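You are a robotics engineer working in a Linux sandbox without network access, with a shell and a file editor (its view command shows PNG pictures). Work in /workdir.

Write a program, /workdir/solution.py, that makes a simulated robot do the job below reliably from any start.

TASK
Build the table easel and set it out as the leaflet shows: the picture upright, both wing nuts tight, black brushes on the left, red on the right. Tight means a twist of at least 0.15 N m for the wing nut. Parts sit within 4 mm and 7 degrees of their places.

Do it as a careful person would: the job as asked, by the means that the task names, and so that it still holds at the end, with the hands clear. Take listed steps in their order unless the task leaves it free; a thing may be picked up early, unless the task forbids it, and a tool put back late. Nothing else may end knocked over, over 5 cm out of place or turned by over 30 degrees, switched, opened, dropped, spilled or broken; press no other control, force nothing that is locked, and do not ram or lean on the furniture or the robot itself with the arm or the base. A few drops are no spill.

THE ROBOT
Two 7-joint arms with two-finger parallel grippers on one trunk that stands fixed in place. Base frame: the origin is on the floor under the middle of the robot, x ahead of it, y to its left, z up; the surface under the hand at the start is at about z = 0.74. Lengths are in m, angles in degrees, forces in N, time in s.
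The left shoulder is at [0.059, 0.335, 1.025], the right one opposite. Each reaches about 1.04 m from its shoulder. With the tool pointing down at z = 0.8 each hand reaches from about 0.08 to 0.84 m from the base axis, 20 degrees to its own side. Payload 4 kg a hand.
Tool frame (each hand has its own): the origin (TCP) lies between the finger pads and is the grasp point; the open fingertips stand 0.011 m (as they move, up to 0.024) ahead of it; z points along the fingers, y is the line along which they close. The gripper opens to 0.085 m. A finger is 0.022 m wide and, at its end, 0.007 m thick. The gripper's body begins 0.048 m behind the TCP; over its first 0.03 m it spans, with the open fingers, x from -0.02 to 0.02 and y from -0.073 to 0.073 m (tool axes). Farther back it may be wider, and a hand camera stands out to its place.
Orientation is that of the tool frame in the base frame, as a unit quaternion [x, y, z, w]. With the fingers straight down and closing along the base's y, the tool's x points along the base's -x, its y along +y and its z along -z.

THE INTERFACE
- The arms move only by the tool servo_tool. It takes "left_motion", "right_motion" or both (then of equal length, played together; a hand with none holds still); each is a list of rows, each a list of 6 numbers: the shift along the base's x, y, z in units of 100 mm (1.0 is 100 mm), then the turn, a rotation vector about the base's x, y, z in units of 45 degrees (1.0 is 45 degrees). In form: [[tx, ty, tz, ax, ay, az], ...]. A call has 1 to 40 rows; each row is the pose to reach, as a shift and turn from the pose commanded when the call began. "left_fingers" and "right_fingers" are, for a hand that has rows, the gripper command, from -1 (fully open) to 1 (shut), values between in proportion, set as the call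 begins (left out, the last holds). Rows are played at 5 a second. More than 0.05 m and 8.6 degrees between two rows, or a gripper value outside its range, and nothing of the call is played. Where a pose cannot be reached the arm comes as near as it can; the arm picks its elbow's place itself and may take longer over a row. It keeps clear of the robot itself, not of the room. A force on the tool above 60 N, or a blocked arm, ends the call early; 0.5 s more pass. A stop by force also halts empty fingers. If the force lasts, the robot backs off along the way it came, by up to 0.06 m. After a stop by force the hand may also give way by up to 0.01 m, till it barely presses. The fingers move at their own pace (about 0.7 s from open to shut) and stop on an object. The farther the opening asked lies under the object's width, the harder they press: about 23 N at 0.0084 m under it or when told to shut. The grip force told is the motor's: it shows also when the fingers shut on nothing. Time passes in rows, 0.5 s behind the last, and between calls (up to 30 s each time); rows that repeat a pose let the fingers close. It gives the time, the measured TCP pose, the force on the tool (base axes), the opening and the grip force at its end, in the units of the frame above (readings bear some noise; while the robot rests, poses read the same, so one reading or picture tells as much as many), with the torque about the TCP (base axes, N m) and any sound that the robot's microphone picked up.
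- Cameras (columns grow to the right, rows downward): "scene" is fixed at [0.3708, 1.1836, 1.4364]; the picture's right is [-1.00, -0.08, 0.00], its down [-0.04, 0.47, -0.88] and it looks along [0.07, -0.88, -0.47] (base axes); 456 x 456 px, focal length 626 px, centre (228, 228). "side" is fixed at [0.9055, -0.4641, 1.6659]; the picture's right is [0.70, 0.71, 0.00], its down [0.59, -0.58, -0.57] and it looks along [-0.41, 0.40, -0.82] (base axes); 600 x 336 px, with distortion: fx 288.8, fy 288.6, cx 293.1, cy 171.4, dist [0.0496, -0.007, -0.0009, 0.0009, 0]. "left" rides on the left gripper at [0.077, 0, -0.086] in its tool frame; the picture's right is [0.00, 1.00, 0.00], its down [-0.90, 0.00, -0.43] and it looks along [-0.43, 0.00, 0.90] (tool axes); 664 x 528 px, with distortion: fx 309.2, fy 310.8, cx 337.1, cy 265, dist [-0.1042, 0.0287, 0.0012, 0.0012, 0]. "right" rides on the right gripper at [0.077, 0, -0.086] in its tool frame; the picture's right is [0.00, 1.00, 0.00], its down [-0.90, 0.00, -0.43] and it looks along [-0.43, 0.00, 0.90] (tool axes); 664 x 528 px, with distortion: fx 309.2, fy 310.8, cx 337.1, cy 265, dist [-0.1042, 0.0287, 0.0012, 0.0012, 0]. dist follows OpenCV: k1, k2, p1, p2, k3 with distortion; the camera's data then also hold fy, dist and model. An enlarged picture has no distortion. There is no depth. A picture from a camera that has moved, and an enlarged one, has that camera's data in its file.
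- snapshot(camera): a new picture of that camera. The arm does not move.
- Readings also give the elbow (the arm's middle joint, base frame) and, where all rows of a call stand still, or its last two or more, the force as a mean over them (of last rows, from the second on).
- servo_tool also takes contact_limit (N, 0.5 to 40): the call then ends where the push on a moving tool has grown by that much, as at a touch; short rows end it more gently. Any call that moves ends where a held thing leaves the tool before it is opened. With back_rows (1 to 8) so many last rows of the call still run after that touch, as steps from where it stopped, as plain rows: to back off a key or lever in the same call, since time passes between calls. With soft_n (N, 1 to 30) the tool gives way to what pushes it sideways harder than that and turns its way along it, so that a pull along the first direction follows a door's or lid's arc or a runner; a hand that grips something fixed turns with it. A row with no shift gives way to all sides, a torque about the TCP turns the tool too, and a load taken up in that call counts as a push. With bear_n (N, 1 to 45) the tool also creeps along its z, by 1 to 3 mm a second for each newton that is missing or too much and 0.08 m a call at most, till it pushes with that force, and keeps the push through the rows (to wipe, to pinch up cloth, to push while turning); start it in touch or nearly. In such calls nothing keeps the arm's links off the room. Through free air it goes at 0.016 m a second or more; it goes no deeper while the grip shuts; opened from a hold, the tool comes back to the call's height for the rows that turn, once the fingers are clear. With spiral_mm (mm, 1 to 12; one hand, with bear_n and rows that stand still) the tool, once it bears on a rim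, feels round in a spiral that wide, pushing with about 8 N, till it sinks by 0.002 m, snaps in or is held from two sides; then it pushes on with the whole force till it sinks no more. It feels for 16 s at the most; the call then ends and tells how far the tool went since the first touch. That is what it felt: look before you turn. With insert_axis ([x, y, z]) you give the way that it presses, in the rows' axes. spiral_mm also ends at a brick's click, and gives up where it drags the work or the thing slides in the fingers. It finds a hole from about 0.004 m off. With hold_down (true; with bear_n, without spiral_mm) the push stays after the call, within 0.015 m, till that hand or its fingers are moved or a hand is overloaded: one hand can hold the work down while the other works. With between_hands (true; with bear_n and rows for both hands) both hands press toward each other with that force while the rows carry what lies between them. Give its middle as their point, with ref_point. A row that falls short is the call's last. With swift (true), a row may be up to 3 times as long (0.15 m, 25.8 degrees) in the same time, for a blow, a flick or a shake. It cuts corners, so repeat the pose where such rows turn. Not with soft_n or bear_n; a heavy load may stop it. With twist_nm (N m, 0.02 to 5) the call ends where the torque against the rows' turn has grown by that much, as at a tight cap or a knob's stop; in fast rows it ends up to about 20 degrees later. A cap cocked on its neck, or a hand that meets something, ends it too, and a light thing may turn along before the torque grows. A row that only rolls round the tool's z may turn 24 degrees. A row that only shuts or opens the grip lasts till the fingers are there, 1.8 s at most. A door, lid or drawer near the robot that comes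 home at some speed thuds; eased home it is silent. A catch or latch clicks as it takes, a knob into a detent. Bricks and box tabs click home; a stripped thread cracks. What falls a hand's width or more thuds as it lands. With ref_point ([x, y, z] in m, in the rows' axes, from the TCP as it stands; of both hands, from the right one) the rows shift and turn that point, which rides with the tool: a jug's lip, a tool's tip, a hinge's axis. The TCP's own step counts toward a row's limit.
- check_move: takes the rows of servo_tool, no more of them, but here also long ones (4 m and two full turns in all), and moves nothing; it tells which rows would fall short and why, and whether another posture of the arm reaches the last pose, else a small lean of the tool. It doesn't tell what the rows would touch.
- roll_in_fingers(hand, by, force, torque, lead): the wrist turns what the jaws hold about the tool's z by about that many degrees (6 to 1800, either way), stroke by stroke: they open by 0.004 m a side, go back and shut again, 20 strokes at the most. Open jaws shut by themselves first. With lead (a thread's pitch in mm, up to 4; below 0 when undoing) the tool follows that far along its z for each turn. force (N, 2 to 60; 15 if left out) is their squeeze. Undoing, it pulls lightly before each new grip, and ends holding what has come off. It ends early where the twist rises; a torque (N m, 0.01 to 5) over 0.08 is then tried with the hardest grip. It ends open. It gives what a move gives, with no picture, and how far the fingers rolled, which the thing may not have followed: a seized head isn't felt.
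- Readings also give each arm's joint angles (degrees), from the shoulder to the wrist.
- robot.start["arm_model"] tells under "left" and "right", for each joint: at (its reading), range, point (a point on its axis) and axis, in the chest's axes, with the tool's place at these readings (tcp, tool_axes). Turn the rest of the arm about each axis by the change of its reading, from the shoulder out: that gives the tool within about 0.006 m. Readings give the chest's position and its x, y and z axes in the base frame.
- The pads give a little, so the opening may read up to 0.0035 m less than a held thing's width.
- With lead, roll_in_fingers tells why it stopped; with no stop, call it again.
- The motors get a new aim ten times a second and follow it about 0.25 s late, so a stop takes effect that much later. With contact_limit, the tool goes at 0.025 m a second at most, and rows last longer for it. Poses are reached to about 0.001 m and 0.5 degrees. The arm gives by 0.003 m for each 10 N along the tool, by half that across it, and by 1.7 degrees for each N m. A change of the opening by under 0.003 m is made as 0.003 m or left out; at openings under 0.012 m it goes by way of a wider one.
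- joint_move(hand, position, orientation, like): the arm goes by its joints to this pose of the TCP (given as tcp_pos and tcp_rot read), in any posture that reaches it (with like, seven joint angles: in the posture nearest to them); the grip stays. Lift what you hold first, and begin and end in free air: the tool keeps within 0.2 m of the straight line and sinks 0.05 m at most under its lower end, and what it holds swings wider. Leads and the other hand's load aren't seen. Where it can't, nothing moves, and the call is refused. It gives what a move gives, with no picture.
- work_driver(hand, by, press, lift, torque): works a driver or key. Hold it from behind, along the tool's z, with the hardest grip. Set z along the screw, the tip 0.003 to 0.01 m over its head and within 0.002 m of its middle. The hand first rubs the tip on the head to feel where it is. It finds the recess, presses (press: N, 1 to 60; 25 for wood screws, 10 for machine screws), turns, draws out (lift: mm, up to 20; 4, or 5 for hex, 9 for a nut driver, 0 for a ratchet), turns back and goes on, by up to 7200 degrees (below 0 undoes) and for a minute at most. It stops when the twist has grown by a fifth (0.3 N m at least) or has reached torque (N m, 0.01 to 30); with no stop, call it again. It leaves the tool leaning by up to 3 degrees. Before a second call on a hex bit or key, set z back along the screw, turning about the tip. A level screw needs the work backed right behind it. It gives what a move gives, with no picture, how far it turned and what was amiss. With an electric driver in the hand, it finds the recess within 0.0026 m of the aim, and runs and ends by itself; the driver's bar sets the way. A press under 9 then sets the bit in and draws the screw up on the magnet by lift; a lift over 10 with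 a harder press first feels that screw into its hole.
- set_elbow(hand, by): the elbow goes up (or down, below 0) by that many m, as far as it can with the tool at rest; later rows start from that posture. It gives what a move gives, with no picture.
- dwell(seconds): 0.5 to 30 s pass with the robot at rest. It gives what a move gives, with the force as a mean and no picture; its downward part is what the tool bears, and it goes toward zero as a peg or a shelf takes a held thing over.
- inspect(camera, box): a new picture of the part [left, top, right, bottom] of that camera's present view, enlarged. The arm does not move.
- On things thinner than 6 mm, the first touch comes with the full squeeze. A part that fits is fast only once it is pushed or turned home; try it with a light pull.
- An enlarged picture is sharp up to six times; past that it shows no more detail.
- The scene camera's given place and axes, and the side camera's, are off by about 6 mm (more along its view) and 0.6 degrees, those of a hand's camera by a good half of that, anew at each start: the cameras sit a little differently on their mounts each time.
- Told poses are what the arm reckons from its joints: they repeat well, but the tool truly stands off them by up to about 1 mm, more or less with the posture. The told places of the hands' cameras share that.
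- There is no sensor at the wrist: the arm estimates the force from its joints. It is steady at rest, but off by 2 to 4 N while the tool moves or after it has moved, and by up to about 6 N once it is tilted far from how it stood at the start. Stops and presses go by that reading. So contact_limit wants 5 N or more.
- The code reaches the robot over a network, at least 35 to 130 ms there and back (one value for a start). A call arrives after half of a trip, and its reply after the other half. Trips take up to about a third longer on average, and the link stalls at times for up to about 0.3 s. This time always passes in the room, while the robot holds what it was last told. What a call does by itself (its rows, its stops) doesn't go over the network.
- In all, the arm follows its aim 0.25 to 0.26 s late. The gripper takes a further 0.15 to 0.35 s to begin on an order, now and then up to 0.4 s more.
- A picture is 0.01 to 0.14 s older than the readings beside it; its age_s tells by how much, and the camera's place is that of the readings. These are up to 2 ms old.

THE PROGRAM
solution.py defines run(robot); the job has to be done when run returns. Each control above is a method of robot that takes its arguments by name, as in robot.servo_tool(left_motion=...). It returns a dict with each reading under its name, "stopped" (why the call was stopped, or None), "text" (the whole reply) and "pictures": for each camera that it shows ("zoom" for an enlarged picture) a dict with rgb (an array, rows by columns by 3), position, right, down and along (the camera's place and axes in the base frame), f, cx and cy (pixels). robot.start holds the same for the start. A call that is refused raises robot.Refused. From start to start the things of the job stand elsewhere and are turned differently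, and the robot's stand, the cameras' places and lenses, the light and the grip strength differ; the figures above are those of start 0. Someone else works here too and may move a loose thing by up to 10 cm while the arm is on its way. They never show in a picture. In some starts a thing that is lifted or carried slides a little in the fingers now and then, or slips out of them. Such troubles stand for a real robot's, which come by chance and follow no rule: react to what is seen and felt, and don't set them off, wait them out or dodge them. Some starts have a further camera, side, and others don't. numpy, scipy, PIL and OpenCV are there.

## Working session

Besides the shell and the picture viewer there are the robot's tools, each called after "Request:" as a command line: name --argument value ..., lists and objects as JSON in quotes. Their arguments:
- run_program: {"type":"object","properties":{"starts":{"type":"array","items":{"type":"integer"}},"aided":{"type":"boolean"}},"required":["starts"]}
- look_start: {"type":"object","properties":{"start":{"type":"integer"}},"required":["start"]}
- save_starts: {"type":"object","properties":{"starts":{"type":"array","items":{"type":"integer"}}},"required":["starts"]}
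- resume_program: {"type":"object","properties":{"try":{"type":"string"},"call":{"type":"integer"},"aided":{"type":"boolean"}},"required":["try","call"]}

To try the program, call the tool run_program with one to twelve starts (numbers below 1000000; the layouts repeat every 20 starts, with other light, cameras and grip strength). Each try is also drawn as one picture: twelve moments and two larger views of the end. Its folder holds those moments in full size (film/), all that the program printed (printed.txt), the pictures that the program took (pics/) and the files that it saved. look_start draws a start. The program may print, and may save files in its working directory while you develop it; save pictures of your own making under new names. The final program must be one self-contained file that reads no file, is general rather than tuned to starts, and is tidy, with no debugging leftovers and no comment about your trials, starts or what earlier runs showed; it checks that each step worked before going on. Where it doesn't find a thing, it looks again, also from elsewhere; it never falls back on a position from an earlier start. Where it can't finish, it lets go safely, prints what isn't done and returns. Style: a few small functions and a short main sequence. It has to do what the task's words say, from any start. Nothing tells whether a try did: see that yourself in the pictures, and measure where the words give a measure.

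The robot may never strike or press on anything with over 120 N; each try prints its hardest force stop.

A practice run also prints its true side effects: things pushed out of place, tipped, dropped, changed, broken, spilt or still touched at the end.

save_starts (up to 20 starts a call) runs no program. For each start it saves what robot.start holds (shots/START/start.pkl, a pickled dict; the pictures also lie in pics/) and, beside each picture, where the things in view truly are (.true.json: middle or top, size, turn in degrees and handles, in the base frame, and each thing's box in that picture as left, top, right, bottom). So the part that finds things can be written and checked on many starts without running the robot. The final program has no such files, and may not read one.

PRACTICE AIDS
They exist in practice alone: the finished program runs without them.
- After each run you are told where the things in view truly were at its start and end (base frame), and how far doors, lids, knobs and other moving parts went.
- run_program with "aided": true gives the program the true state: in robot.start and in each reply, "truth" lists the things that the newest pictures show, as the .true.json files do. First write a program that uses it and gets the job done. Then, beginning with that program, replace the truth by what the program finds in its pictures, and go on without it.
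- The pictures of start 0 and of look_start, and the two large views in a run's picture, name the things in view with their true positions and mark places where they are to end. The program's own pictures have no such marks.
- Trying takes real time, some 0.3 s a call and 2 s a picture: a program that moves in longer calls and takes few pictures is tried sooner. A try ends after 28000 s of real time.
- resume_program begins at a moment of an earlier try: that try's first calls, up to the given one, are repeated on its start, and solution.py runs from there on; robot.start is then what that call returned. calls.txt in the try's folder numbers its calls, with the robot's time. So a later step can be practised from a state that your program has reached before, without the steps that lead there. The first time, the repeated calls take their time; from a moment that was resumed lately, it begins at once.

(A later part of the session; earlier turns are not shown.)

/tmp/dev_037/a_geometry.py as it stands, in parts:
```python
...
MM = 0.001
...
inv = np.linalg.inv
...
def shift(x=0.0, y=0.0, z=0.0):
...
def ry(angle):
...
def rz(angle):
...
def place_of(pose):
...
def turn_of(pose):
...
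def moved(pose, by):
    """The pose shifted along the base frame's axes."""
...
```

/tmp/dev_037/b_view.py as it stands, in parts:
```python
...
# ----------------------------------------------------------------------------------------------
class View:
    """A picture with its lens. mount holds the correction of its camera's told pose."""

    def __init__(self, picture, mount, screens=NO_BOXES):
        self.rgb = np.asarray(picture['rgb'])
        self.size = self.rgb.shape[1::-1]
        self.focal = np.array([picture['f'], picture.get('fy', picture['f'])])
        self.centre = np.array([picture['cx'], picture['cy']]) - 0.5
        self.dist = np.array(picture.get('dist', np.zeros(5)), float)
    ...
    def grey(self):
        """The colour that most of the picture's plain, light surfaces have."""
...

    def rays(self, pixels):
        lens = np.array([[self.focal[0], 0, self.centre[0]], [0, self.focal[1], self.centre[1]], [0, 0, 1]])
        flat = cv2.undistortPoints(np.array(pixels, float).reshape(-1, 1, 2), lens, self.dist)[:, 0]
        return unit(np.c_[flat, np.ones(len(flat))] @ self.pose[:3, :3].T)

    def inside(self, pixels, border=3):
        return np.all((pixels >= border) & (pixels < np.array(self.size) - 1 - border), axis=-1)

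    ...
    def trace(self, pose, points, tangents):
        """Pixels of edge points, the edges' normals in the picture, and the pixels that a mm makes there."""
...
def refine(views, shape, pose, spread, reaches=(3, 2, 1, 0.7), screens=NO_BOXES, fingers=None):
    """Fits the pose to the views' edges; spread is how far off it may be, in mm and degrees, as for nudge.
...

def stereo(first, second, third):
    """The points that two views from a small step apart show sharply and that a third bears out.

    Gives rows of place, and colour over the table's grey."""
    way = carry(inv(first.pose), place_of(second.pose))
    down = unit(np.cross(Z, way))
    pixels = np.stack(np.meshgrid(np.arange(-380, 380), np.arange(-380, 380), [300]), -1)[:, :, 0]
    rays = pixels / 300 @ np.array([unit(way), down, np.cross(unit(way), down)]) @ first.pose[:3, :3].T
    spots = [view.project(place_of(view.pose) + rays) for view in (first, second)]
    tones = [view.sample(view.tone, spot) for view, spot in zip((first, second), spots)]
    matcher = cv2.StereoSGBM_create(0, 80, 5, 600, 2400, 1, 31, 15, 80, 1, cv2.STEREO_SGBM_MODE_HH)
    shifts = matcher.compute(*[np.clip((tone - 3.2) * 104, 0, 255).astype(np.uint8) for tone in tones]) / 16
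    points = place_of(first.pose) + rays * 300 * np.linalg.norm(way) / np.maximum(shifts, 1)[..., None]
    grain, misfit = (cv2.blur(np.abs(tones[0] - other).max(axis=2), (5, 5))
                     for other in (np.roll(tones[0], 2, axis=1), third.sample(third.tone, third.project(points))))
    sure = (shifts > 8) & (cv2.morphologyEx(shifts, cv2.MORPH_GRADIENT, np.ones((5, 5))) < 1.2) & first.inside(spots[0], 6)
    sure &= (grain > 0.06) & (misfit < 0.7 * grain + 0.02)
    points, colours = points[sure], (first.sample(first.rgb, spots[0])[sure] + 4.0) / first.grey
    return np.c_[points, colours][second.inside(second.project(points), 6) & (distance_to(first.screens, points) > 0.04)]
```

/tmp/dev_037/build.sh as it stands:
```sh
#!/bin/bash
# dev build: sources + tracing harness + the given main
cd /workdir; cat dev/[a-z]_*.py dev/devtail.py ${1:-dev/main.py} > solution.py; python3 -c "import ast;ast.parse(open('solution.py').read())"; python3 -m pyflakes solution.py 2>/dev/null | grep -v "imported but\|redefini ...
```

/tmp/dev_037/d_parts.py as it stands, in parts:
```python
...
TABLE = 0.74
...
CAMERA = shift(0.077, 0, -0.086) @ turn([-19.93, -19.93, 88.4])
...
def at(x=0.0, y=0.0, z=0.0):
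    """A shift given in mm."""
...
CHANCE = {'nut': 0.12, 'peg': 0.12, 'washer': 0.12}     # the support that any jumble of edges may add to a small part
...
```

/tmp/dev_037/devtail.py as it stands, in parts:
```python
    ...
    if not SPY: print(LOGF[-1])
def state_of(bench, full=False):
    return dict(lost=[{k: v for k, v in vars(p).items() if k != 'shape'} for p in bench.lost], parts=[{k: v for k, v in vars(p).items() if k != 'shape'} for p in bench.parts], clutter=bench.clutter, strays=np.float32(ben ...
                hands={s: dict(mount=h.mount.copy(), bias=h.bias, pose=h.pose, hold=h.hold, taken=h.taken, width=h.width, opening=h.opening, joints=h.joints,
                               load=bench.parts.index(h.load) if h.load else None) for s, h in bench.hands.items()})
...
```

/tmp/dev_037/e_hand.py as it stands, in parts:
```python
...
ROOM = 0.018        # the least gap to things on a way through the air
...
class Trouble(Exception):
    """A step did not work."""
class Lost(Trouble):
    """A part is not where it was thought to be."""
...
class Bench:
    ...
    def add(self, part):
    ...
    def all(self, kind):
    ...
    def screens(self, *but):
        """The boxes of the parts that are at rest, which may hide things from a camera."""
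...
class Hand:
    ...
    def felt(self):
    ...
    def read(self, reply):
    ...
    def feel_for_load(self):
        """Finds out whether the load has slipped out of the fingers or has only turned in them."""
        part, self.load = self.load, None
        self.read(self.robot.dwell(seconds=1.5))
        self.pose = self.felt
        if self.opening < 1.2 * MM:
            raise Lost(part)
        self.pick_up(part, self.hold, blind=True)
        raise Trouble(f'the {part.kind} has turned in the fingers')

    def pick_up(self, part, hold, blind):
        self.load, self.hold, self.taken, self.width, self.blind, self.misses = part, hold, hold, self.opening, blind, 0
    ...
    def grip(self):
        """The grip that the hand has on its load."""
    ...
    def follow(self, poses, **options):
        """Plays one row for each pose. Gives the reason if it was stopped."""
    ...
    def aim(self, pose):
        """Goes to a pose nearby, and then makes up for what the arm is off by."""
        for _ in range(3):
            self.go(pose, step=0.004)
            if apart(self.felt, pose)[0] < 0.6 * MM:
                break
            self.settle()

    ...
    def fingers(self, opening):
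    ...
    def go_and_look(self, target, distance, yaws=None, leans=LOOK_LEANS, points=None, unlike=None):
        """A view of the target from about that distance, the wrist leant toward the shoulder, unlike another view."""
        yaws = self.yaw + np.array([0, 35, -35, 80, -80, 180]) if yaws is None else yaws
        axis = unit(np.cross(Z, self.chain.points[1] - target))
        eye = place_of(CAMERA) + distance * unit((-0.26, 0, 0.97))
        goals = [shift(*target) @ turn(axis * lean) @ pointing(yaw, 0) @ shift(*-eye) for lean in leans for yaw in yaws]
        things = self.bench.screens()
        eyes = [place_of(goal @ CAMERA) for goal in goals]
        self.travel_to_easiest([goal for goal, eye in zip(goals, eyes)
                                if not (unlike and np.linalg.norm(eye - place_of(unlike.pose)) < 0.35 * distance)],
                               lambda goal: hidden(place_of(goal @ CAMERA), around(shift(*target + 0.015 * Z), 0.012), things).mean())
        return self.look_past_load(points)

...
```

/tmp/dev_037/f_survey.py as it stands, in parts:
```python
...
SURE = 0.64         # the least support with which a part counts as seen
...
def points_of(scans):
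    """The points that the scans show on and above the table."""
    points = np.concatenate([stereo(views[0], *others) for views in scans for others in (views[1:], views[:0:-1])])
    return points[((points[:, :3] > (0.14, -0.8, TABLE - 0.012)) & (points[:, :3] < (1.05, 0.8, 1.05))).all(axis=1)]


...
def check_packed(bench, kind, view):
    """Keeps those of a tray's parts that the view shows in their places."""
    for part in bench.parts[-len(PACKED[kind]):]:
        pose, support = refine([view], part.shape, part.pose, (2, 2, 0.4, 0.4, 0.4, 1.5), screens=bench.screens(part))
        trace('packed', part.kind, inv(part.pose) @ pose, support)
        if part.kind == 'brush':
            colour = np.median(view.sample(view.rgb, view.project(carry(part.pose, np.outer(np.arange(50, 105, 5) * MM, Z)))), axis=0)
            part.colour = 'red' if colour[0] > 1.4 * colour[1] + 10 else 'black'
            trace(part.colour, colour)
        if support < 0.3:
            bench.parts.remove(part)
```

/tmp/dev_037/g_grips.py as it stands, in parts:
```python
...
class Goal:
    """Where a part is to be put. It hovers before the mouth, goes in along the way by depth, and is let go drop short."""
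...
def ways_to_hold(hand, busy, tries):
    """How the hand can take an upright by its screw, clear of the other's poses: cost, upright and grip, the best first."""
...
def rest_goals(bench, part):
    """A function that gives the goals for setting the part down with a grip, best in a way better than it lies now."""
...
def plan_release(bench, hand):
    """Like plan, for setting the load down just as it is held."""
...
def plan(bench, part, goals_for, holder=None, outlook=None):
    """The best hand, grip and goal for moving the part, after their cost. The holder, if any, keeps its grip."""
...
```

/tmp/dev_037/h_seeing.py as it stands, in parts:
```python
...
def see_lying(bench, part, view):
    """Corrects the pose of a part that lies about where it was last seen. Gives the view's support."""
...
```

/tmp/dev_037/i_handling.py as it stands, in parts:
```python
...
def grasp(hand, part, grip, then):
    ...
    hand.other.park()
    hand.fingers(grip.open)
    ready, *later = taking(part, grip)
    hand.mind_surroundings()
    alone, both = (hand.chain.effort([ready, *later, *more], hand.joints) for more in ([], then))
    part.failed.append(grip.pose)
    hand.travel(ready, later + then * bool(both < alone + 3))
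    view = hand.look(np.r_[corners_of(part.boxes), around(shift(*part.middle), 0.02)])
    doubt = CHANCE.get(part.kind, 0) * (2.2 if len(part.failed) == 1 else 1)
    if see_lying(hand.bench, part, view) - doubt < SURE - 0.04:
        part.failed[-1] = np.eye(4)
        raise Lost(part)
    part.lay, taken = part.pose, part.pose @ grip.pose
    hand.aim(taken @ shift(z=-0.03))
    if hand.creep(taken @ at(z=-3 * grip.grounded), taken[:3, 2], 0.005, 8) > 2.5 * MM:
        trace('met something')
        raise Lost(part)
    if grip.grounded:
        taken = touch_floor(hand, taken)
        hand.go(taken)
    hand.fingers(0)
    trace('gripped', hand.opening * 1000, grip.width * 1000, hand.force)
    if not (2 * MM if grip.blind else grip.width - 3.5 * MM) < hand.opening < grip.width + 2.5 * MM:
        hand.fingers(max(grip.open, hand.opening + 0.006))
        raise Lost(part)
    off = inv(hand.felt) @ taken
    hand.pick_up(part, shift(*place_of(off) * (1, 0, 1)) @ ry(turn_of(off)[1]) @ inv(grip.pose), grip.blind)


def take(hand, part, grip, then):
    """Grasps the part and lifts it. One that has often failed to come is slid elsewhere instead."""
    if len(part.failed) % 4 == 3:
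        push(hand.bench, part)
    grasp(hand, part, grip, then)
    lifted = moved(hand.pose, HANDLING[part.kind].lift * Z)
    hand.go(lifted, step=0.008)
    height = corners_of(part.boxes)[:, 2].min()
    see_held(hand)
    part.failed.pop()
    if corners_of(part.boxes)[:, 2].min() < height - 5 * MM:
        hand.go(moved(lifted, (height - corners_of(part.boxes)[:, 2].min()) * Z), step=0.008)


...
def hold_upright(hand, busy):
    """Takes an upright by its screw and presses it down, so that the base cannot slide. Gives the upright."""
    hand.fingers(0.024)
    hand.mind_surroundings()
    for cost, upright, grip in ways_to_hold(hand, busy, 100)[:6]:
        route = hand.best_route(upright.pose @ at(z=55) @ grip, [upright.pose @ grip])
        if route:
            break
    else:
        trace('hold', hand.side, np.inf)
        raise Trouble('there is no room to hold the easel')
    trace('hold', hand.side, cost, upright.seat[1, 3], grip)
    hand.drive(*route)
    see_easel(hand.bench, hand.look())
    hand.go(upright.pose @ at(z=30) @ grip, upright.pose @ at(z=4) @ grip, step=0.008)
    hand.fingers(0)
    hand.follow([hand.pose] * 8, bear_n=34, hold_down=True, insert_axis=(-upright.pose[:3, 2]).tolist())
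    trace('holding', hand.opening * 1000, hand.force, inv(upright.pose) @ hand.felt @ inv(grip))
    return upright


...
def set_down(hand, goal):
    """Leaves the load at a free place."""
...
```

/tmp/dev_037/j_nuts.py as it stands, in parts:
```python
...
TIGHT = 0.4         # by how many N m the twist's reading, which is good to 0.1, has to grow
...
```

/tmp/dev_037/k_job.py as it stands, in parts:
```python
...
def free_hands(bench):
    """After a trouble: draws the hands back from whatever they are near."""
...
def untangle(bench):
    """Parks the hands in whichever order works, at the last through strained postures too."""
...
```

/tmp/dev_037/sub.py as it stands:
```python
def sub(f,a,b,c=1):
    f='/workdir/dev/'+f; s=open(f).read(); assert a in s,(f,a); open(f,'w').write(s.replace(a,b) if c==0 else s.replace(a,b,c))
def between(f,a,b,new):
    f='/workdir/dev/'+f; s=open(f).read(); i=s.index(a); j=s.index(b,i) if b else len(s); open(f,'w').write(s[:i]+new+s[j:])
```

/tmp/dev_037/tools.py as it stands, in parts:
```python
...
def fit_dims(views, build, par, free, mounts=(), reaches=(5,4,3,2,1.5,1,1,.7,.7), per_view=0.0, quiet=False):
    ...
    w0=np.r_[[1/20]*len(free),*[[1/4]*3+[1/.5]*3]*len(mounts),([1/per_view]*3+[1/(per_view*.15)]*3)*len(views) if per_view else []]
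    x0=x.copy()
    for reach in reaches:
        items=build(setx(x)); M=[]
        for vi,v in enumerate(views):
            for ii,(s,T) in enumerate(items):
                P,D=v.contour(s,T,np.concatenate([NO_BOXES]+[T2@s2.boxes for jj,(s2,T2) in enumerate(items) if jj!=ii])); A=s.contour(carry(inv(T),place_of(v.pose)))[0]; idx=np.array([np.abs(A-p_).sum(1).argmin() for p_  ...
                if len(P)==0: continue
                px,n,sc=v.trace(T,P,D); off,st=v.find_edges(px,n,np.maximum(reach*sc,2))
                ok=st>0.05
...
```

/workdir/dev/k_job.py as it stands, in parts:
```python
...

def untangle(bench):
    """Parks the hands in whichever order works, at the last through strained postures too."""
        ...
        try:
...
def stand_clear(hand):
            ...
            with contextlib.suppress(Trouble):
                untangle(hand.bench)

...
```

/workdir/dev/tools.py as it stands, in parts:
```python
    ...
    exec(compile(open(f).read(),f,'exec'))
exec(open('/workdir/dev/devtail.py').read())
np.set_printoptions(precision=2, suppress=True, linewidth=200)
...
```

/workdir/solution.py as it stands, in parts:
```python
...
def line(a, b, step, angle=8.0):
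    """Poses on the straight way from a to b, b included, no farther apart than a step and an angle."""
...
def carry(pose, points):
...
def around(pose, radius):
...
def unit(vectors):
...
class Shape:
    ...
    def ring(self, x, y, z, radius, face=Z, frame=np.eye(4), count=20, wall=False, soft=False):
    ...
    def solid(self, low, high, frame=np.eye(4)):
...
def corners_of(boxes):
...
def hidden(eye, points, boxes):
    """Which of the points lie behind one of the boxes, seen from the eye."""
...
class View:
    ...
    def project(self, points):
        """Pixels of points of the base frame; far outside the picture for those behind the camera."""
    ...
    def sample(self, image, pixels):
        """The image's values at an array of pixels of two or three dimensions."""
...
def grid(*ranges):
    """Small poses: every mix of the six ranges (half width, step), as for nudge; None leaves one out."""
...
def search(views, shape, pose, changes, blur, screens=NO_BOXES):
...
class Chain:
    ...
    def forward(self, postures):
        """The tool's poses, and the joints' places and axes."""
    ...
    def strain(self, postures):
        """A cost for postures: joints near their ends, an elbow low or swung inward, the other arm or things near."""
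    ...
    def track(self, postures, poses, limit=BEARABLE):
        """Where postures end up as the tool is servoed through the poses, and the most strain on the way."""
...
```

```bash
cd /workdir; cat > /tmp/ed.py <<'E'
exec(open('/workdir/dev/sub.py').read())
sub('e_hand.py','''        self.pick_up(part, self.hold, blind=True)
        raise Trouble(f'the {part.kind} has turned in the fingers')

''','''        self.catch(part, self.hold, self.width)

    def has_rolled(self, part, width):
        """Tells whether the part is a nut that has rolled from between its wing tips onto its barrel."""
        return part.kind == 'nut' and width > 30 * MM and abs(self.opening - 13.7 * MM) < MM

    def catch(self, part, hold, width):
        """Keeps a part that was pinched at that width and has turned in the fingers, and calls for a new plan."""
        if self.has_rolled(part, width):
            self.pick_up(part, hold @ rz(np.degrees(np.arctan2(hold[1, 1], hold[1, 0]))), blind=False)
        else:
            self.pick_up(part, hold, blind=True)
        raise Trouble(f'the {part.kind} has turned in the fingers')

''')
between('i_handling.py','''    if not (2 * MM if grip.blind else''','''

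def take(''','''    off = inv(hand.felt) @ taken
    hold = shift(*place_of(off) * (1, 0, 1)) @ ry(turn_of(off)[1]) @ inv(grip.pose)
    if hand.has_rolled(part, grip.width) and not grip.blind:
        hand.catch(part, moved(hold, 9 * MM * hand.felt[2, :3]), grip.width)
    if not (2 * MM if grip.blind else grip.width - 3.5 * MM) < hand.opening < grip.width + 2.5 * MM:
        hand.fingers(max(grip.open, hand.opening + 0.006))
        raise Lost(part)
    hand.pick_up(part, hold, grip.blind)
''')
sub('e_hand.py',"self.catch(part, self.hold, self.width)","self.catch(part, self.hold, self.width * (not self.blind))")
sub('i_handling.py','''    doubt = CHANCE.get(part.kind, 0) * (2.2 if len(part.failed) == 1 else 1)
    if see_lying(hand.bench, part, view) - doubt < SURE - 0.04:''','''    enough = 0.45 if part.kind == 'base' else 0.6 + CHANCE.get(part.kind, 0) * (2.2 if len(part.failed) == 1 else 1)
    if see_lying(hand.bench, part, view) < enough:''')
sub('b_view.py','''def stereo(first, second, third):
    """The points that two views from a small step apart show sharply and that a third bears out.

    Gives rows of place, and colour over the table's grey."""''','''def stereo(top, first, second, third):
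    """The points that two views from a small step apart show sharply and that a third bears out, in a band from top down.

    Gives rows of place, and colour over the table's grey."""''')
sub('b_view.py',"np.arange(-380, 380), np.arange(-380, 380), [300])","np.arange(-380, 380), np.arange(top - 24, top + BAND + 24), [300])")
sub('b_view.py',"    sure &= (grain > 0.06) & (misfit < 0.7 * grain + 0.02)\n","    sure &= (grain > 0.06) & (misfit < 0.7 * grain + 0.02) & (pixels[..., 1] >= top) & (pixels[..., 1] < top + BAND)\n    if not sure.any():\n        return np.zeros((0, 6))\n")
sub('b_view.py','''class View:''','''BAND = 190          # how many rows of two pictures are matched at a time


class View:''')
sub('f_survey.py',"    points = np.concatenate([stereo(views[0], *others) for views in scans for others in (views[1:], views[:0:-1])])","    points = np.concatenate([stereo(top, views[0], *others) for views in scans for others in (views[1:], views[:0:-1])\n                             for top in range(-2 * BAND, 2 * BAND, BAND)])")
sub('devtail.py',"strays=np.float32(bench.strays) if full else None, gaps=np.float32(bench.gaps) if full else None,","strays=slim(bench.strays) if full else None, gaps=slim(bench.gaps) if full else None,")
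sub('devtail.py',"def state_of(","SLIM = {}\ndef slim(a):\n    if a.ndim not in SLIM or abs(len(SLIM[a.ndim]) - len(a)) > 0.05 * len(a): SLIM[a.ndim] = np.float16(a) if a.ndim == 1 else np.float32(a)\n    return SLIM[a.ndim]\ndef state_of(")
E
python3 /tmp/ed.py; python3 /tmp/t108.py; grep -n "stereo" dev/*.py | cut -c1-120; python3 - <<'E'
import pickle,sys
D=pickle.load(open('/workdir/runs/037_start102/dev.pkl','rb'))
for k,v in D.items(): print(k,len(pickle.dumps(v))//2**20)
print({k:s['strays'].shape for k,s in list(D['states'].items())[::12]}, len(D['states']))
E
```

```text
import peak MB 100 now 94 0.7s
views peak MB 121 now 122 0.8s
(59273, 6)
stereo peak MB 209 now 125 1.8s
[0 0s]   rectangle <262.0 190.0 740.0|0.0 0.0 0.0> 0.509
[0 0s]   rectangle <240.0 202.0 740.0|0.0 0.0 0.0> 0.225
[0 0s]   rectangle <262.0 216.0 740.0|0.0 0.0 0.0> 0.182
[0 0s]   rectangle <302.0 -366.0 740.0|0.0 0.0 0.0> 0.157
[array([0.26, 0.19, 0.74]), array([0.24, 0.2 , 0.74]), array([0.26, 0.22, 0.74]), array([ 0.3 , -0.37,  0.74])]
leads peak MB 209 now 129 2.0s
dev/b_view.py:197:def stereo(top, first, second, third):
dev/f_survey.py:120:    points = np.concatenate([stereo(top, views[0], *others) for views in scans for others in (views[
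start 3
states 191
looks 1
stiff 0
{125: (143253, 6), 401: (143253, 6), 657: (143253, 6), 1232: (143253, 6), 1359: (143253, 6)} 50
```

```bash
cd /workdir; cat > dev/final.sh <<'E'
#!/bin/bash
# final.sh out : the program without the tracing lines
cat /workdir/dev/[a-z]_*.py | grep -Ev '^\s*(trace|checkpoint)\(' > ${1:-/tmp/final.py}
E
bash dev/final.sh; python3 -m py_compile /tmp/final.py && echo ok; python3 -m pyflakes /tmp/final.py 2>&1 | head; wc /tmp/final.py; grep -n "trace(\|checkpoint(" /tmp/final.py; awk 'length>135' /tmp/final.py | wc -l; cat dev/c_kin.py; sed -n 120,245p dev/a_geometry.py
```

```text
ok
python3.13: No module named pyflakes
  2673  17640 138113 /tmp/final.py
314:    def trace(self, pose, points, tangents):
345:        gap = max(1.0, blur * np.median(self.trace(pose, points, tangents)[2]))
386:    pixels, normals, scale = view.trace(pose, points, tangents)
3
# ----------------------------------------------------------------------------------------------
# The arm's joints
# ----------------------------------------------------------------------------------------------
WRIST = 0.3095      # how far the wrist lies behind the TCP
JOINT_STIFFNESS = np.array([900, 600, 600, 600, 500, 500, 500])     # N m a radian
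BEARABLE = 12.0     # the most strain that a way is planned with
EASY_RANGE = np.array([(-125, -60, -135, 2, -175, -10, -175), (125, 126, 135, 145, 175, 117, 175)])


class Chain:
    """Kinematics of one arm, worked for many postures at once."""

    def __init__(self, start, side):
        model = start['arm_model'][side]
        chest = shift(*start['chest position'])
        chest[:3, :3] = np.array(start['chest axes']).T
        self.at = np.array(model['at'])
        self.low, self.high = np.array(model['range']).T
        self.low, self.high = np.maximum(self.low, EASY_RANGE[0]), np.minimum(self.high, EASY_RANGE[1])
        self.points = carry(chest, model['point'])
        self.axes = unit(np.array(model['axis']) @ chest[:3, :3].T)
        self.twists = np.zeros((7, 4, 4))
        self.twists[:, :3, :3] = np.cross(np.eye(3), self.axes[:, None])
        self.twists[:, :3, 3] = np.cross(self.points, self.axes)
        self.tool = chest @ shift(*model['tcp'])
        self.tool[:3, :3] = Rotation.from_matrix(chest[:3, :3] @ np.array(model['tool_axes']).T).as_matrix()
        self.column = self.points[1] - np.outer((0, 0.08, 0.16), Z)
        self.avoid = self.column * (1, -1, 1)       # points along the other arm
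        self.tops = np.zeros((0, 3))                # the tops of tall things
        spread = np.random.default_rng(0).uniform(-1, 1, (48, 7))
        self.seeds = (0, 30, 0, 80, 0, 60, 0) + spread * (70, 20, 90, 25, 130, 25, 170)

    def forward(self, postures):
        """The tool's poses, and the joints' places and axes."""
        angles = np.radians(np.atleast_2d(postures) - self.at).T[:, :, None, None]
        twists = self.twists[:, None]
        steps = np.eye(4) + np.sin(angles) * twists + (1 - np.cos(angles)) * (twists @ twists)
        poses = np.stack(list(itertools.accumulate(steps, np.matmul)), 1)
        places, axes = ((poses[..., :3, :3] @ values[..., None])[..., 0] for values in (self.points, self.axes))
        return poses[:, -1] @ self.tool, places + poses[..., :3, 3], axes

    def solve(self, goal, postures, rounds=14):
        """Each posture moved as little as need be to bring the tool to the goal, and whether that worked."""
        postures = np.array(postures, float)
        for _ in range(rounds):
            poses, places, axes = self.forward(postures)
            twist = Rotation.from_matrix(goal[:3, :3] @ poses[:, :3, :3].transpose(0, 2, 1)).as_rotvec()
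            error = np.c_[goal[:3, 3] - poses[:, :3, 3], 0.3 * twist]
            if np.abs(error).max() < 0.1 * MM:
                break
            jacobian = np.concatenate([np.cross(axes, poses[:, None, :3, 3] - places), 0.3 * axes], 2)
            square = jacobian.transpose(0, 2, 1) @ jacobian + 1e-4 * np.eye(6)
            step = np.degrees(jacobian @ np.linalg.solve(square, error[..., None]))[..., 0]
            postures += step / np.maximum(1, np.abs(step).max(axis=1, keepdims=True) / 35)
        return postures, np.linalg.norm(error, axis=1) < 1 * MM

    def give(self, posture, force):
        """How far a force on the tool pushes it aside, as the joints yield."""
        pose, places, axes = (values[0] for values in self.forward(posture))
        levers = np.cross(axes, place_of(pose) - places)
        return (levers @ force / JOINT_STIFFNESS) @ levers

    def limbs(self, postures):
        """Points along the arm from the shoulder to the gripper; the sixth is the elbow."""
        places = self.forward(postures)[1][:, [1, 3, 5, 6]]
        steps = [np.linspace(places[:, k], places[:, k + 1], count, endpoint=False) for k, count in enumerate((5, 4, 2))]
        return np.concatenate(steps + [places[None, :, 3]]).transpose(1, 0, 2)

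    def strain(self, postures):
        """A cost for postures: joints near their ends, an elbow low or swung inward, the other arm or things near."""
        room = np.minimum(postures - self.low, self.high - postures)
        limbs = self.limbs(postures)
        inward = (self.points[0, 1] - limbs[:, 5, 1]) * np.sign(self.points[0, 1])
        gap, over = (np.linalg.norm(some[:, :, None] - others, axis=3).min(axis=(1, 2), initial=1)
                     for some, others in ((limbs, self.avoid), (limbs[:, 5:10], self.tops)))
        excess = np.c_[2 - room / 12, (6 - room) / 1.2, (1.3 - limbs[:, 5, 2]) / 0.14, (inward - 0.1) / 0.12,
                       (0.19 - gap) / 0.04, (0.135 - gap) / 0.003, (0.12 - over) / 0.014, (13 - np.abs(postures[:, 1])) / 6]
        return (np.maximum(0, excess) ** 2).sum(axis=1)

    def track(self, postures, poses, limit=BEARABLE):
        """Where postures end up as the tool is servoed through the poses, and the most strain on the way."""
        postures = np.array(postures, float, ndmin=2)
        worst = np.zeros(len(postures))
        for pose in poses:
            going = np.isfinite(worst)
            if going.any():
                postures[going], reached = self.solve(pose, postures[going])
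                strain = np.maximum(worst[going], self.strain(postures[going]))
                worst[going] = np.where(reached & (strain < limit), strain, np.inf)
        return postures, worst

    def may_reach(self, poses):
        """A quick test: is the wrist neither too near to the shoulder nor too far from it?"""
        distances = np.linalg.norm(np.array([carry(pose, -WRIST * Z) for pose in poses]) - self.points[1], axis=1)
        return 0.25 < distances.min() and distances.max() < 0.735

    def postures_for(self, poses, near):
        """Unlike postures at the first pose from which the tool can go through the others, each with its cost."""
        first = wrap(self.solve(poses[0], np.vstack([near, self.seeds]), rounds=22)[0])
        costs = self.track(first, path_through(poses, 0.1, 20))[1] + np.abs(first - near) @ (3, 3, 2, 2, 1, 1, 1) / 500
        found = []
        while np.isfinite(costs.min()) and len(found) < 3:
            found.append((costs.min(), first[costs.argmin()]))
            costs[np.abs(first - found[-1][1]).max(axis=1) < 50] = np.inf
        return found

    def effort(self, poses, near):
        """The cost of going through the poses in the best posture."""
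        found = self.may_reach(poses) and self.postures_for(poses, near)
        return found[0][0] if found else np.inf

    def edge(self, a, b, face, other=None, frame=np.eye(4), count=None):
        a, b = np.array(a, float), np.array(b, float)
        count = count or int(np.clip(np.linalg.norm(b - a) / self.pitch, 3, 24))
        points = (a + np.outer((np.arange(count) + 1) / (count + 1), b - a)) * MM
        return self._add(points, unit(b - a), face, face if other is None else other, frame)

    def outline(self, corners, face=Z, frame=np.eye(4), count=None):
        for a, b in zip(corners, list(corners[1:]) + [corners[0]]):
            self.edge(a, b, face, frame=frame, count=count)
        return self

    def square(self, x, y, z, side, frame=np.eye(4)):
        h = side / 2
        corners = [(x - h, y - h, z), (x + h, y - h, z), (x + h, y + h, z), (x - h, y + h, z)]
        return self.outline(corners, frame=frame, count=7)

    def ring(self, x, y, z, radius, face=Z, frame=np.eye(4), count=20, wall=False, soft=False):
        angle = (np.arange(count) + 0.5) * 2 * np.pi / count
        out = np.c_[np.cos(angle), np.sin(angle), 0 * angle]
        face = out if face is None else face
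        return self._add((out * radius + (x, y, z)) * MM, np.cross(Z, out), face, out if wall or soft else face, frame, soft)

    def rod(self, a, b, radius, end_radius=None, count=10):
        steps = (np.arange(count) + 0.5) / count
        a, b = np.array(a, float), np.array(b, float)
        radii = radius + steps * ((end_radius or radius) - radius)
        self.rods.append(((a + np.outer(steps, b - a)) * MM, unit(b - a), radii * MM))
        return self

    def solid(self, low, high, frame=np.eye(4)):
        low, high = np.array(low, float) * MM, np.array(high, float) * MM
        self.boxes = np.concatenate([self.boxes, [frame @ shift(*(low + high) / 2) @ np.diag([*(high - low) / 2, 1])]])
        return self

    def block(self, low, high, frame=np.eye(4), foot=False):
        """A solid box with its edges; those of its underside only with foot."""
        ends = np.array([low, high], float)
        for along in range(3):
            i, j = (along + 1) % 3, (along + 2) % 3
            for side_i, side_j in ((0, 0), (0, 1), (1, 0), (1, 1)):
                a = ends[0].copy()
                a[i], a[j] = ends[side_i, i], ends[side_j, j]
                b = a.copy()
                b[along] = ends[1, along]
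                if foot or b[2] > ends[0, 2]:
                    faces = np.eye(3)[i] * (2 * side_i - 1), np.eye(3)[j] * (2 * side_j - 1)
                    self.edge(a, b, *faces, frame=frame)
        return self.solid(low, high, frame)

    def include(self, other, frame):
        """Takes in another shape that stands at that pose."""
        self._add(*other.edges.transpose(1, 0, 2), frame, other.soft)
        self.rods += [(carry(frame, middles), frame[:3, :3] @ axis, radii) for middles, axis, radii in other.rods]
        self.boxes = np.concatenate([self.boxes, frame @ other.boxes])
        return self

    def within(self, radius):
        """Leaves out the edges and rods that are farther than that from the origin."""
        near = np.linalg.norm(self.edges[:, 0], axis=1) < radius
        self.edges, self.soft = self.edges[near], self.soft[near]
        self.rods = [rod for rod in self.rods if np.linalg.norm(rod[0], axis=1).min() < radius]
        return self

    def _add(self, points, tangent, face, other, frame, soft=False):
        rows = np.stack([np.broadcast_to(v, points.shape) for v in (points, tangent, face, other)], 1)
        rows = rows @ frame[:3, :3].T
        rows[:, 0] += frame[:3, 3]
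        self.edges = np.concatenate([self.edges, rows])
        self.soft = np.concatenate([self.soft, np.broadcast_to(soft, len(rows))])
        return self

    def contour(self, eye):
        """Points and tangents of the edges and rod outlines, and which of them face an eye at that place."""
        points, tangents = [self.edges[:, 0]], [self.edges[:, 1]]
        sight = unit(eye - points[0])
        faces = np.einsum('ij,ikj->ik', sight, self.edges[:, 2:]) > 0.08
        facing = [faces.any(axis=1) & ~(self.soft & faces.all(axis=1))]
        for middles, axis, radii in self.rods:
            sight = eye - middles
            sight -= np.outer(sight @ axis, axis)
            sine = np.minimum(radii / np.maximum(np.linalg.norm(sight, axis=1), 1e-9), 1)[:, None]
            for side in (-1, 1):
                out = unit(sight) * sine + side * np.cross(axis, unit(sight)) * np.sqrt(1 - sine ** 2)
                points.append(middles + out * radii[:, None])
                tangents.append(np.broadcast_to(axis, middles.shape))
                facing.append(sine[:, 0] < 0.5)
        return np.concatenate(points), np.concatenate(tangents), np.concatenate(facing)


def corners_of(boxes):
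    cube = np.array([(x, y, z, 1) for x in (-1, 1) for y in (-1, 1) for z in (-1, 1)])
    return np.einsum('mij,nj->mni', boxes[:, :3], cube).reshape(-1, 3)


def hidden(eye, points, boxes):
    """Which of the points lie behind one of the boxes, seen from the eye."""
    local = inv(boxes)
    start = (local[:, :3, :3] @ eye + local[:, :3, 3])[:, :, None]
    way = local[:, :3, :3] @ (points - eye).T
    way[np.abs(way) < 1e-9] = 1e-9
    half = 1 - 0.3 * MM / np.linalg.norm(boxes[:, :3, :3], axis=1)[:, :, None]
    middle, width = -start / way, half / np.abs(way)
    enter, leave = (middle - width).max(axis=1), (middle + width).min(axis=1)
    return ((enter < leave) & (enter > 0) & (enter < 0.995)).any(axis=0)


def clearance(some, others, enough=0.03):
    """The least gap between two sets of boxes, below 0 where they overlap, and no more than enough."""
    reach = [np.abs(boxes[:, :3, :3]).sum(axis=2) for boxes in (some, others)]
    between = others[None, :, :3, 3] - some[:, None, :3, 3]
    i, j = np.nonzero((np.abs(between) < reach[0][:, None] + reach[1][None] + enough).all(axis=2))
    a, b = some[i, :3, :3].transpose(0, 2, 1), others[j, :3, :3].transpose(0, 2, 1)
    axes = unit(np.concatenate([a, b, np.cross(a[:, :, None], b[:, None]).reshape(-1, 9, 3) + 1e-11], axis=1))
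    widths = np.abs(axes @ np.concatenate([a, b], axis=1).transpose(0, 2, 1)).sum(axis=2)
    return (np.abs(np.einsum('nkj,nj->nk', axes, between[i, j])) - widths).max(axis=1).min(initial=enough)


def distance_to(boxes, points):
    """How far each point lies from the nearest of the boxes."""
    nearest = np.full(len(points), np.inf)
    for box in boxes:
        half = np.linalg.norm(box[:3, :3], axis=0)
        outside = np.maximum(np.abs((points - box[:3, 3]) @ (box[:3, :3] / half)) - half, 0)
        nearest = np.minimum(nearest, np.linalg.norm(outside, axis=1))
    return nearest
```

```bash
cd /workdir; sed -i 's/def trace(self, pose/def edge_pixels(self, pose/; s/self\.trace(pose/self.edge_pixels(pose/; s/view\.trace(pose/view.edge_pixels(pose/' dev/b_view.py; sed -i 's/v\.trace(T/v.edge_pixels(T/' dev/tools.py
cat > dev/lint.py <<'E'
import ast,sys,builtins,collections
src=open(sys.argv[1]).read(); T=ast.parse(src)
loads=collections.Counter(n.id for n in ast.walk(T) if isinstance(n,ast.Name) and isinstance(n.ctx,ast.Load))
attrs=collections.Counter(n.attr for n in ast.walk(T) if isinstance(n,ast.Attribute) and isinstance(n.ctx,ast.Load))
top=set()
for n in T.body:
    if isinstance(n,(ast.FunctionDef,ast.ClassDef)): top.add(n.name)
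    elif isinstance(n,ast.Assign): top|={m.id for t in n.targets for m in ast.walk(t) if isinstance(m,ast.Name)}
    elif isinstance(n,(ast.Import,ast.ImportFrom)): top|={a.asname or a.name for a in n.names}
print('unused top',[t for t in top if not loads[t]])
print('unused methods',[f.name for c in T.body if isinstance(c,ast.ClassDef) for f in c.body if isinstance(f,ast.FunctionDef) and not attrs[f.name] and f.name[:2]!='__'])
print('unused attrs',{n.attr for n in ast.walk(T) if isinstance(n,ast.Attribute) and isinstance(n.ctx,ast.Store) and not attrs[n.attr]})
fs=[f for f in T.body if isinstance(f,ast.FunctionDef)]+[f for c in T.body if isinstance(c,ast.ClassDef) for f in c.body if isinstance(f,ast.FunctionDef)]
for f in fs:
    st={n.id for n in ast.walk(f) if isinstance(n,ast.Name) and isinstance(n.ctx,ast.Store)}|{n.arg for n in ast.walk(f) if isinstance(n,ast.arg)}|{n.name for n in ast.walk(f) if isinstance(n,(ast.ExceptHandler,ast.FunctionDef)) and n.name and n is not f}
    ld={n.id for n in ast.walk(f) if isinstance(n,ast.Name) and isinstance(n.ctx,ast.Load)}
    if st-ld-{'_','self'}: print('unused in',f.name,st-ld-{'_','self'})
    if ld-st-top-set(dir(builtins)): print('undefined in',f.name,ld-st-top-set(dir(builtins)))
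print('longest',sorted([(f.end_lineno-f.lineno+1,f.name) for f in fs])[-6:], 'wide',[i+1 for i,l in enumerate(src.split('\n')) if len(l)>132])
E
bash dev/final.sh; python3 dev/lint.py /tmp/final.py; timeout 550 python3 dev/offsim.py 1 18 2>&1 | tail -5 | cut -c1-300
```

```text
unused top ['run']
unused methods ['rays']
unused attrs set()
unused in check_packed {'pose'}
unused in plan_rest {'hand'}
unused in plan_release {'grip'}
unused in hold_upright {'cost'}
longest [(24, 'rest_goals'), (26, 'plan'), (26, 'refine'), (27, 'put_in'), (27, 'see_easel'), (30, 'grasp')] wide [695, 1117, 1173, 1257, 1456, 1527, 1539, 1540, 1672, 2115]
1 cpu 102 sim 1095 swing 94 calls 741 pull [0. 0.] upr l1.7 upr l1.8 peg r4.3 hold left1.5+6 peg r3.1 hold left1.5+6 led l3.0 pic l0.5 cla l6.0 hea l1.7 was r1.3 was r1.1 nut r15.3 nut r5.2 nut l1.7 fork l4 fork l4 nut r6.5 nut r2.0 fork r12 fork r12 pal r1.5 pot r1.6 pot r0.7 bru l3.3 bru r3.1 bru 
18 cpu 54 sim 1131 swing 120 calls 762 pull [-42.  -0.] upr l2.1 upr l1.7 peg r4.6 hold left2.6+6 peg r3.7 hold left1.8+6 led l3.0 pic l0.5 cla l1.4 hea l1.5 was r1.2 was r1.4 nut r6.4 nut r3.2 fork l12 fork l12 nut r6.2 nut r2.1 fork r12 fork r12 pal r1.0 pot r1.4 pot r1.0 bru r2.5 bru r2.8 bru r1.
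```

```bash
cd /workdir; cat > /tmp/ed.py <<'E'
exec(open('/workdir/dev/sub.py').read())
between('b_view.py','    def rays(self','    def inside(','')
sub('f_survey.py',"        pose, support = refine([view], part.shape, part.pose, (2, 2, 0.4, 0.4, 0.4, 1.5), screens=bench.screens(part))\n        trace('packed', part.kind, inv(part.pose) @ pose, support)","        support = refine([view], part.shape, part.pose, (2, 2, 0.4, 0.4, 0.4, 1.5), screens=bench.screens(part))[1]\n        trace('packed', part.kind, support)")
sub('i_handling.py',"for cost, upright, grip in ways_to_hold(hand, busy, 100)[:6]","for _, upright, grip in ways_to_hold(hand, busy, 100)[:6]")
sub('i_handling.py',"trace('hold', hand.side, cost,","trace('hold', hand.side, _,")
E
python3 /tmp/ed.py; bash dev/final.sh; awk 'length>130 {print NR": "$0}' /tmp/final.py
```

```text
690:     return shape.ring(0, 0, 0.3, 2.6, face=-Z, count=16, wall=True).solid((-3, -3, 3), (3, 3, 168)).solid((-1.5, -1.5, 0), (1.5, 1.5, 3))
720:     'nut': [at(), at(-9, 0, 7) @ ry(90), at(-7, 0, 11.4) @ ry(124), at(-9, 0, 7) @ ry(90) @ rz(-19), at(-9, 0, 7) @ ry(90) @ rz(19),
968:         self.follow(line(start, start @ shift(z=-0.015), 0.005) + line(start @ shift(z=-0.015), start @ shift(z=-distance), 0.015))
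1101:                 if max(strain[0], *chain.strain(postures)) < limit and all(gap(pose) > ROOM for pose in chain.forward(postures)[0]):
1112:         return lambda pose: clearance(np.concatenate([pose @ gripper, pose @ load, moved(pose, -slid * Z) @ load]), obstacles, ROOM + MM)
1168:                                lambda goal: hidden(place_of(goal @ CAMERA), around(shift(*target + 0.015 * Z), 0.012), things).mean())
1252:     pose, _ = search(views, shape, guess, grid((reach, step), (reach, step), None, None, None, (turning, step * 0.6)), step, screens)
1451:             colour = np.median(view.sample(view.rgb, view.project(carry(part.pose, np.outer(np.arange(50, 105, 5) * MM, Z)))), axis=0)
1522:     'base': Handling([Grip(SOCKETS @ at(z=-10) @ rz(yaw), tilt, 42, 8, abs(tilt) / 60, 12) for yaw in (-90, 90) for tilt in (0, -20, 20)],
1534:     'picture': Handling([Grip(at(z=95) @ rz(yaw) @ at(ahead), tilt, 12, 10, abs(tilt) / 60 + abs(ahead) / 60, 12) for yaw in (-90, 90)
1535:                          for tilt, ahead in ((0, 10), (0, 22), (0, -22), (-15, 0), (-15, 22), (15, 0), (15, -22), (-28, 0), (28, 0))],
1566:     pinches = [(middle - abs(axis[2]) * width * MM / 2 * Z, unit(axis * (1, 1, 0)), width, 0) for middle, axis, width, _ in pinches]
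1667:     patch = np.array([(x, y, 0) for x in np.linspace(-width, width, 5) for y in np.linspace(-length, length, 5 + int(length / 0.004))])
1738:     for opening, yaw, tilt in itertools.product({spread, 0}, (0, 180), (0, 25, -25, 45, -45)) if spread > 0.04 or not bent else ():
2110:         if all(gap(other) > least for other in line(hand.pose, pose, 0.008)) and hand.chain.track(hand.joints, [pose])[1][0] < np.inf:
2437:         tight = 2 * MM < width < 20 * MM and (min(twists[-2:]) > TIGHT or twists[-1] > 1.6 * TIGHT or hand.opening > width + 3 * MM)
2648:                 goal = plan(hand.bench, hand.load, rest_goals(hand.bench, hand.load), hand)[3] or plan_release(hand.bench, hand)[3]
```

```bash
cd /workdir; cat > /tmp/ed.py <<'E'
exec(open('/workdir/dev/sub.py').read())
sub('d_parts.py',"    return shape.ring(0, 0, 0.3, 2.6, face=-Z, count=16, wall=True).solid(","    shape.ring(0, 0, 0.3, 2.6, face=-Z, count=16, wall=True)\n    return shape.solid(")
sub('d_parts.py',"at(-7, 0, 11.4) @ ry(124), at(-9, 0, 7) @ ry(90) @ rz(-19), at(-9, 0, 7) @ ry(90) @ rz(19),\n            at(z=18) @ ry(180)],","at(-7, 0, 11.4) @ ry(124), at(-9, 0, 7) @ ry(90) @ rz(-19),\n            at(-9, 0, 7) @ ry(90) @ rz(19), at(z=18) @ ry(180)],")
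sub('e_hand.py',"        self.follow(line(start, start @ shift(z=-0.015), 0.005) + line(start @ shift(z=-0.015), start @ shift(z=-distance), 0.015))","        clear = start @ shift(z=-0.015)\n        self.follow(line(start, clear, 0.005) + line(clear, start @ shift(z=-distance), 0.015))")
sub('e_hand.py',"                if max(strain[0], *chain.strain(postures)) < limit and all(gap(pose) > ROOM for pose in chain.forward(postures)[0]):","                worst = max(strain[0], *chain.strain(postures))\n                if worst < limit and all(gap(pose) > ROOM for pose in chain.forward(postures)[0]):")
sub('e_hand.py',"moved(pose, -slid * Z) @ load]), obstacles, ROOM + MM)","moved(pose, -slid * Z) @ load]),\n                                      obstacles, ROOM + MM)")
sub('e_hand.py',"        things = self.bench.screens()\n        eyes","        things, spot = self.bench.screens(), around(shift(*target + 0.015 * Z), 0.012)\n        eyes")
sub('e_hand.py',"hidden(place_of(goal @ CAMERA), around(shift(*target + 0.015 * Z), 0.012), things)","hidden(place_of(goal @ CAMERA), spot, things)")
sub('f_survey.py',"    pose, _ = search(views, shape, guess, grid((reach, step), (reach, step), None, None, None, (turning, step * 0.6)), step, screens)","    changes = grid((reach, step), (reach, step), None, None, None, (turning, step * 0.6))\n    pose, _ = search(views, shape, guess, changes, step, screens)")
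sub('f_survey.py',"            colour = np.median(view.sample(view.rgb, view.project(carry(part.pose, np.outer(np.arange(50, 105, 5) * MM, Z)))), axis=0)","            handle = carry(part.pose, np.outer(np.arange(50, 105, 5) * MM, Z))\n            colour = np.median(view.sample(view.rgb, view.project(handle)), axis=0)")
sub('g_grips.py',"abs(tilt) / 60, 12) for yaw in (-90, 90) for tilt in (0, -20, 20)],\n                     [], 0, (0, 0, -1)),","abs(tilt) / 60, 12)\n                      for yaw in (-90, 90) for tilt in (0, -20, 20)], [], 0, (0, 0, -1)),")
sub('g_grips.py',"abs(ahead) / 60, 12) for yaw in (-90, 90)\n                         for tilt, ahead in ((0, 10), (0, 22), (0, -22), (-15, 0), (-15, 22), (15, 0), (15, -22), (-28, 0), (28, 0))],","abs(ahead) / 60, 12)\n                         for yaw in (-90, 90) for tilt, ahead in ((0, 10), (0, 22), (0, -22), (-15, 0), (-15, 22),\n                                                                  (15, 0), (15, -22), (-28, 0), (28, 0))],")
sub('g_grips.py',"unit(axis * (1, 1, 0)), width, 0) for middle, axis, width, _ in pinches]","unit(axis * (1, 1, 0)), width, 0)\n               for middle, axis, width, _ in pinches]")
sub('g_grips.py',"for x in np.linspace(-width, width, 5) for y in","for x in np.linspace(-width, width, 5)\n                      for y in")
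sub('g_grips.py',"    for opening, yaw, tilt in itertools.product({spread, 0}, (0, 180), (0, 25, -25, 45, -45)) if spread > 0.04 or not bent else ():","    openings = {spread, 0} if spread > 0.04 or not bent else ()\n    for opening, yaw, tilt in itertools.product(openings, (0, 180), (0, 25, -25, 45, -45)):")
sub('i_handling.py',"        if all(gap(other) > least for other in line(hand.pose, pose, 0.008)) and hand.chain.track(hand.joints, [pose])[1][0] < np.inf:","        clear = all(gap(other) > least for other in line(hand.pose, pose, 0.008))\n        if clear and hand.chain.track(hand.joints, [pose])[1][0] < np.inf:")
sub('j_nuts.py',"        tight = 2 * MM < width < 20 * MM and (min(twists[-2:]) > TIGHT or twists[-1] > 1.6 * TIGHT or hand.opening > width + 3 * MM)","        stiff = min(twists[-2:]) > TIGHT or twists[-1] > 1.6 * TIGHT\n        tight = 2 * MM < width < 20 * MM and (stiff or hand.opening > width + 3 * MM)")
sub('k_job.py',"                goal = plan(hand.bench, hand.load, rest_goals(hand.bench, hand.load), hand)[3] or plan_release(hand.bench, hand)[3]\n                set_down(hand, goal or Goal(moved(hand.load.pose, (TABLE - corners_of(hand.load.boxes)[:, 2].min()) * Z)))","                lowered = Goal(moved(hand.load.pose, (TABLE - corners_of(hand.load.boxes)[:, 2].min()) * Z))\n                goal = plan(bench, hand.load, rest_goals(bench, hand.load), hand)[3] or plan_release(bench, hand)[3]\n                set_down(hand, goal or lowered)")
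sub('k_job.py',"    for _ in range(3):\n        try:\n            free_hands(hand.bench)","    bench = hand.bench\n    for _ in range(3):\n        try:\n            free_hands(bench)")
sub('k_job.py',"                untangle(hand.bench)","                untangle(bench)")
E
python3 /tmp/ed.py; bash dev/final.sh; python3 dev/lint.py /tmp/final.py; timeout 400 python3 dev/offsim.py 4 2>&1 | tail -5 | cut -c1-200; bash dev/build.sh; python3 -m py_compile solution.py && tail -3 solution.py; rm -f runs/03[0-5]*/dev.pkl
```

```text
unused top ['run']
unused methods []
unused attrs set()
unused in plan_rest {'hand'}
unused in plan_release {'grip'}
longest [(24, 'rest_goals'), (26, 'plan'), (26, 'refine'), (27, 'put_in'), (27, 'see_easel'), (30, 'grasp')] wide []
4 cpu 60 sim 1113 swing 138 calls 756 pull [0. 0.] upr l2.5 upr l1.7 peg r5.3 hold left2.4+6 peg r4.9 hold left1.9+6 led l4.3 pic l0.7 cla l1.9 hea l1.7 was r2.1 was r1.2 nut r8.1 nut r1.7 fork r8 for
        stand_clear(hand)
def run(robot): dev_run(robot, body, RESUME)
RESUME=None
```

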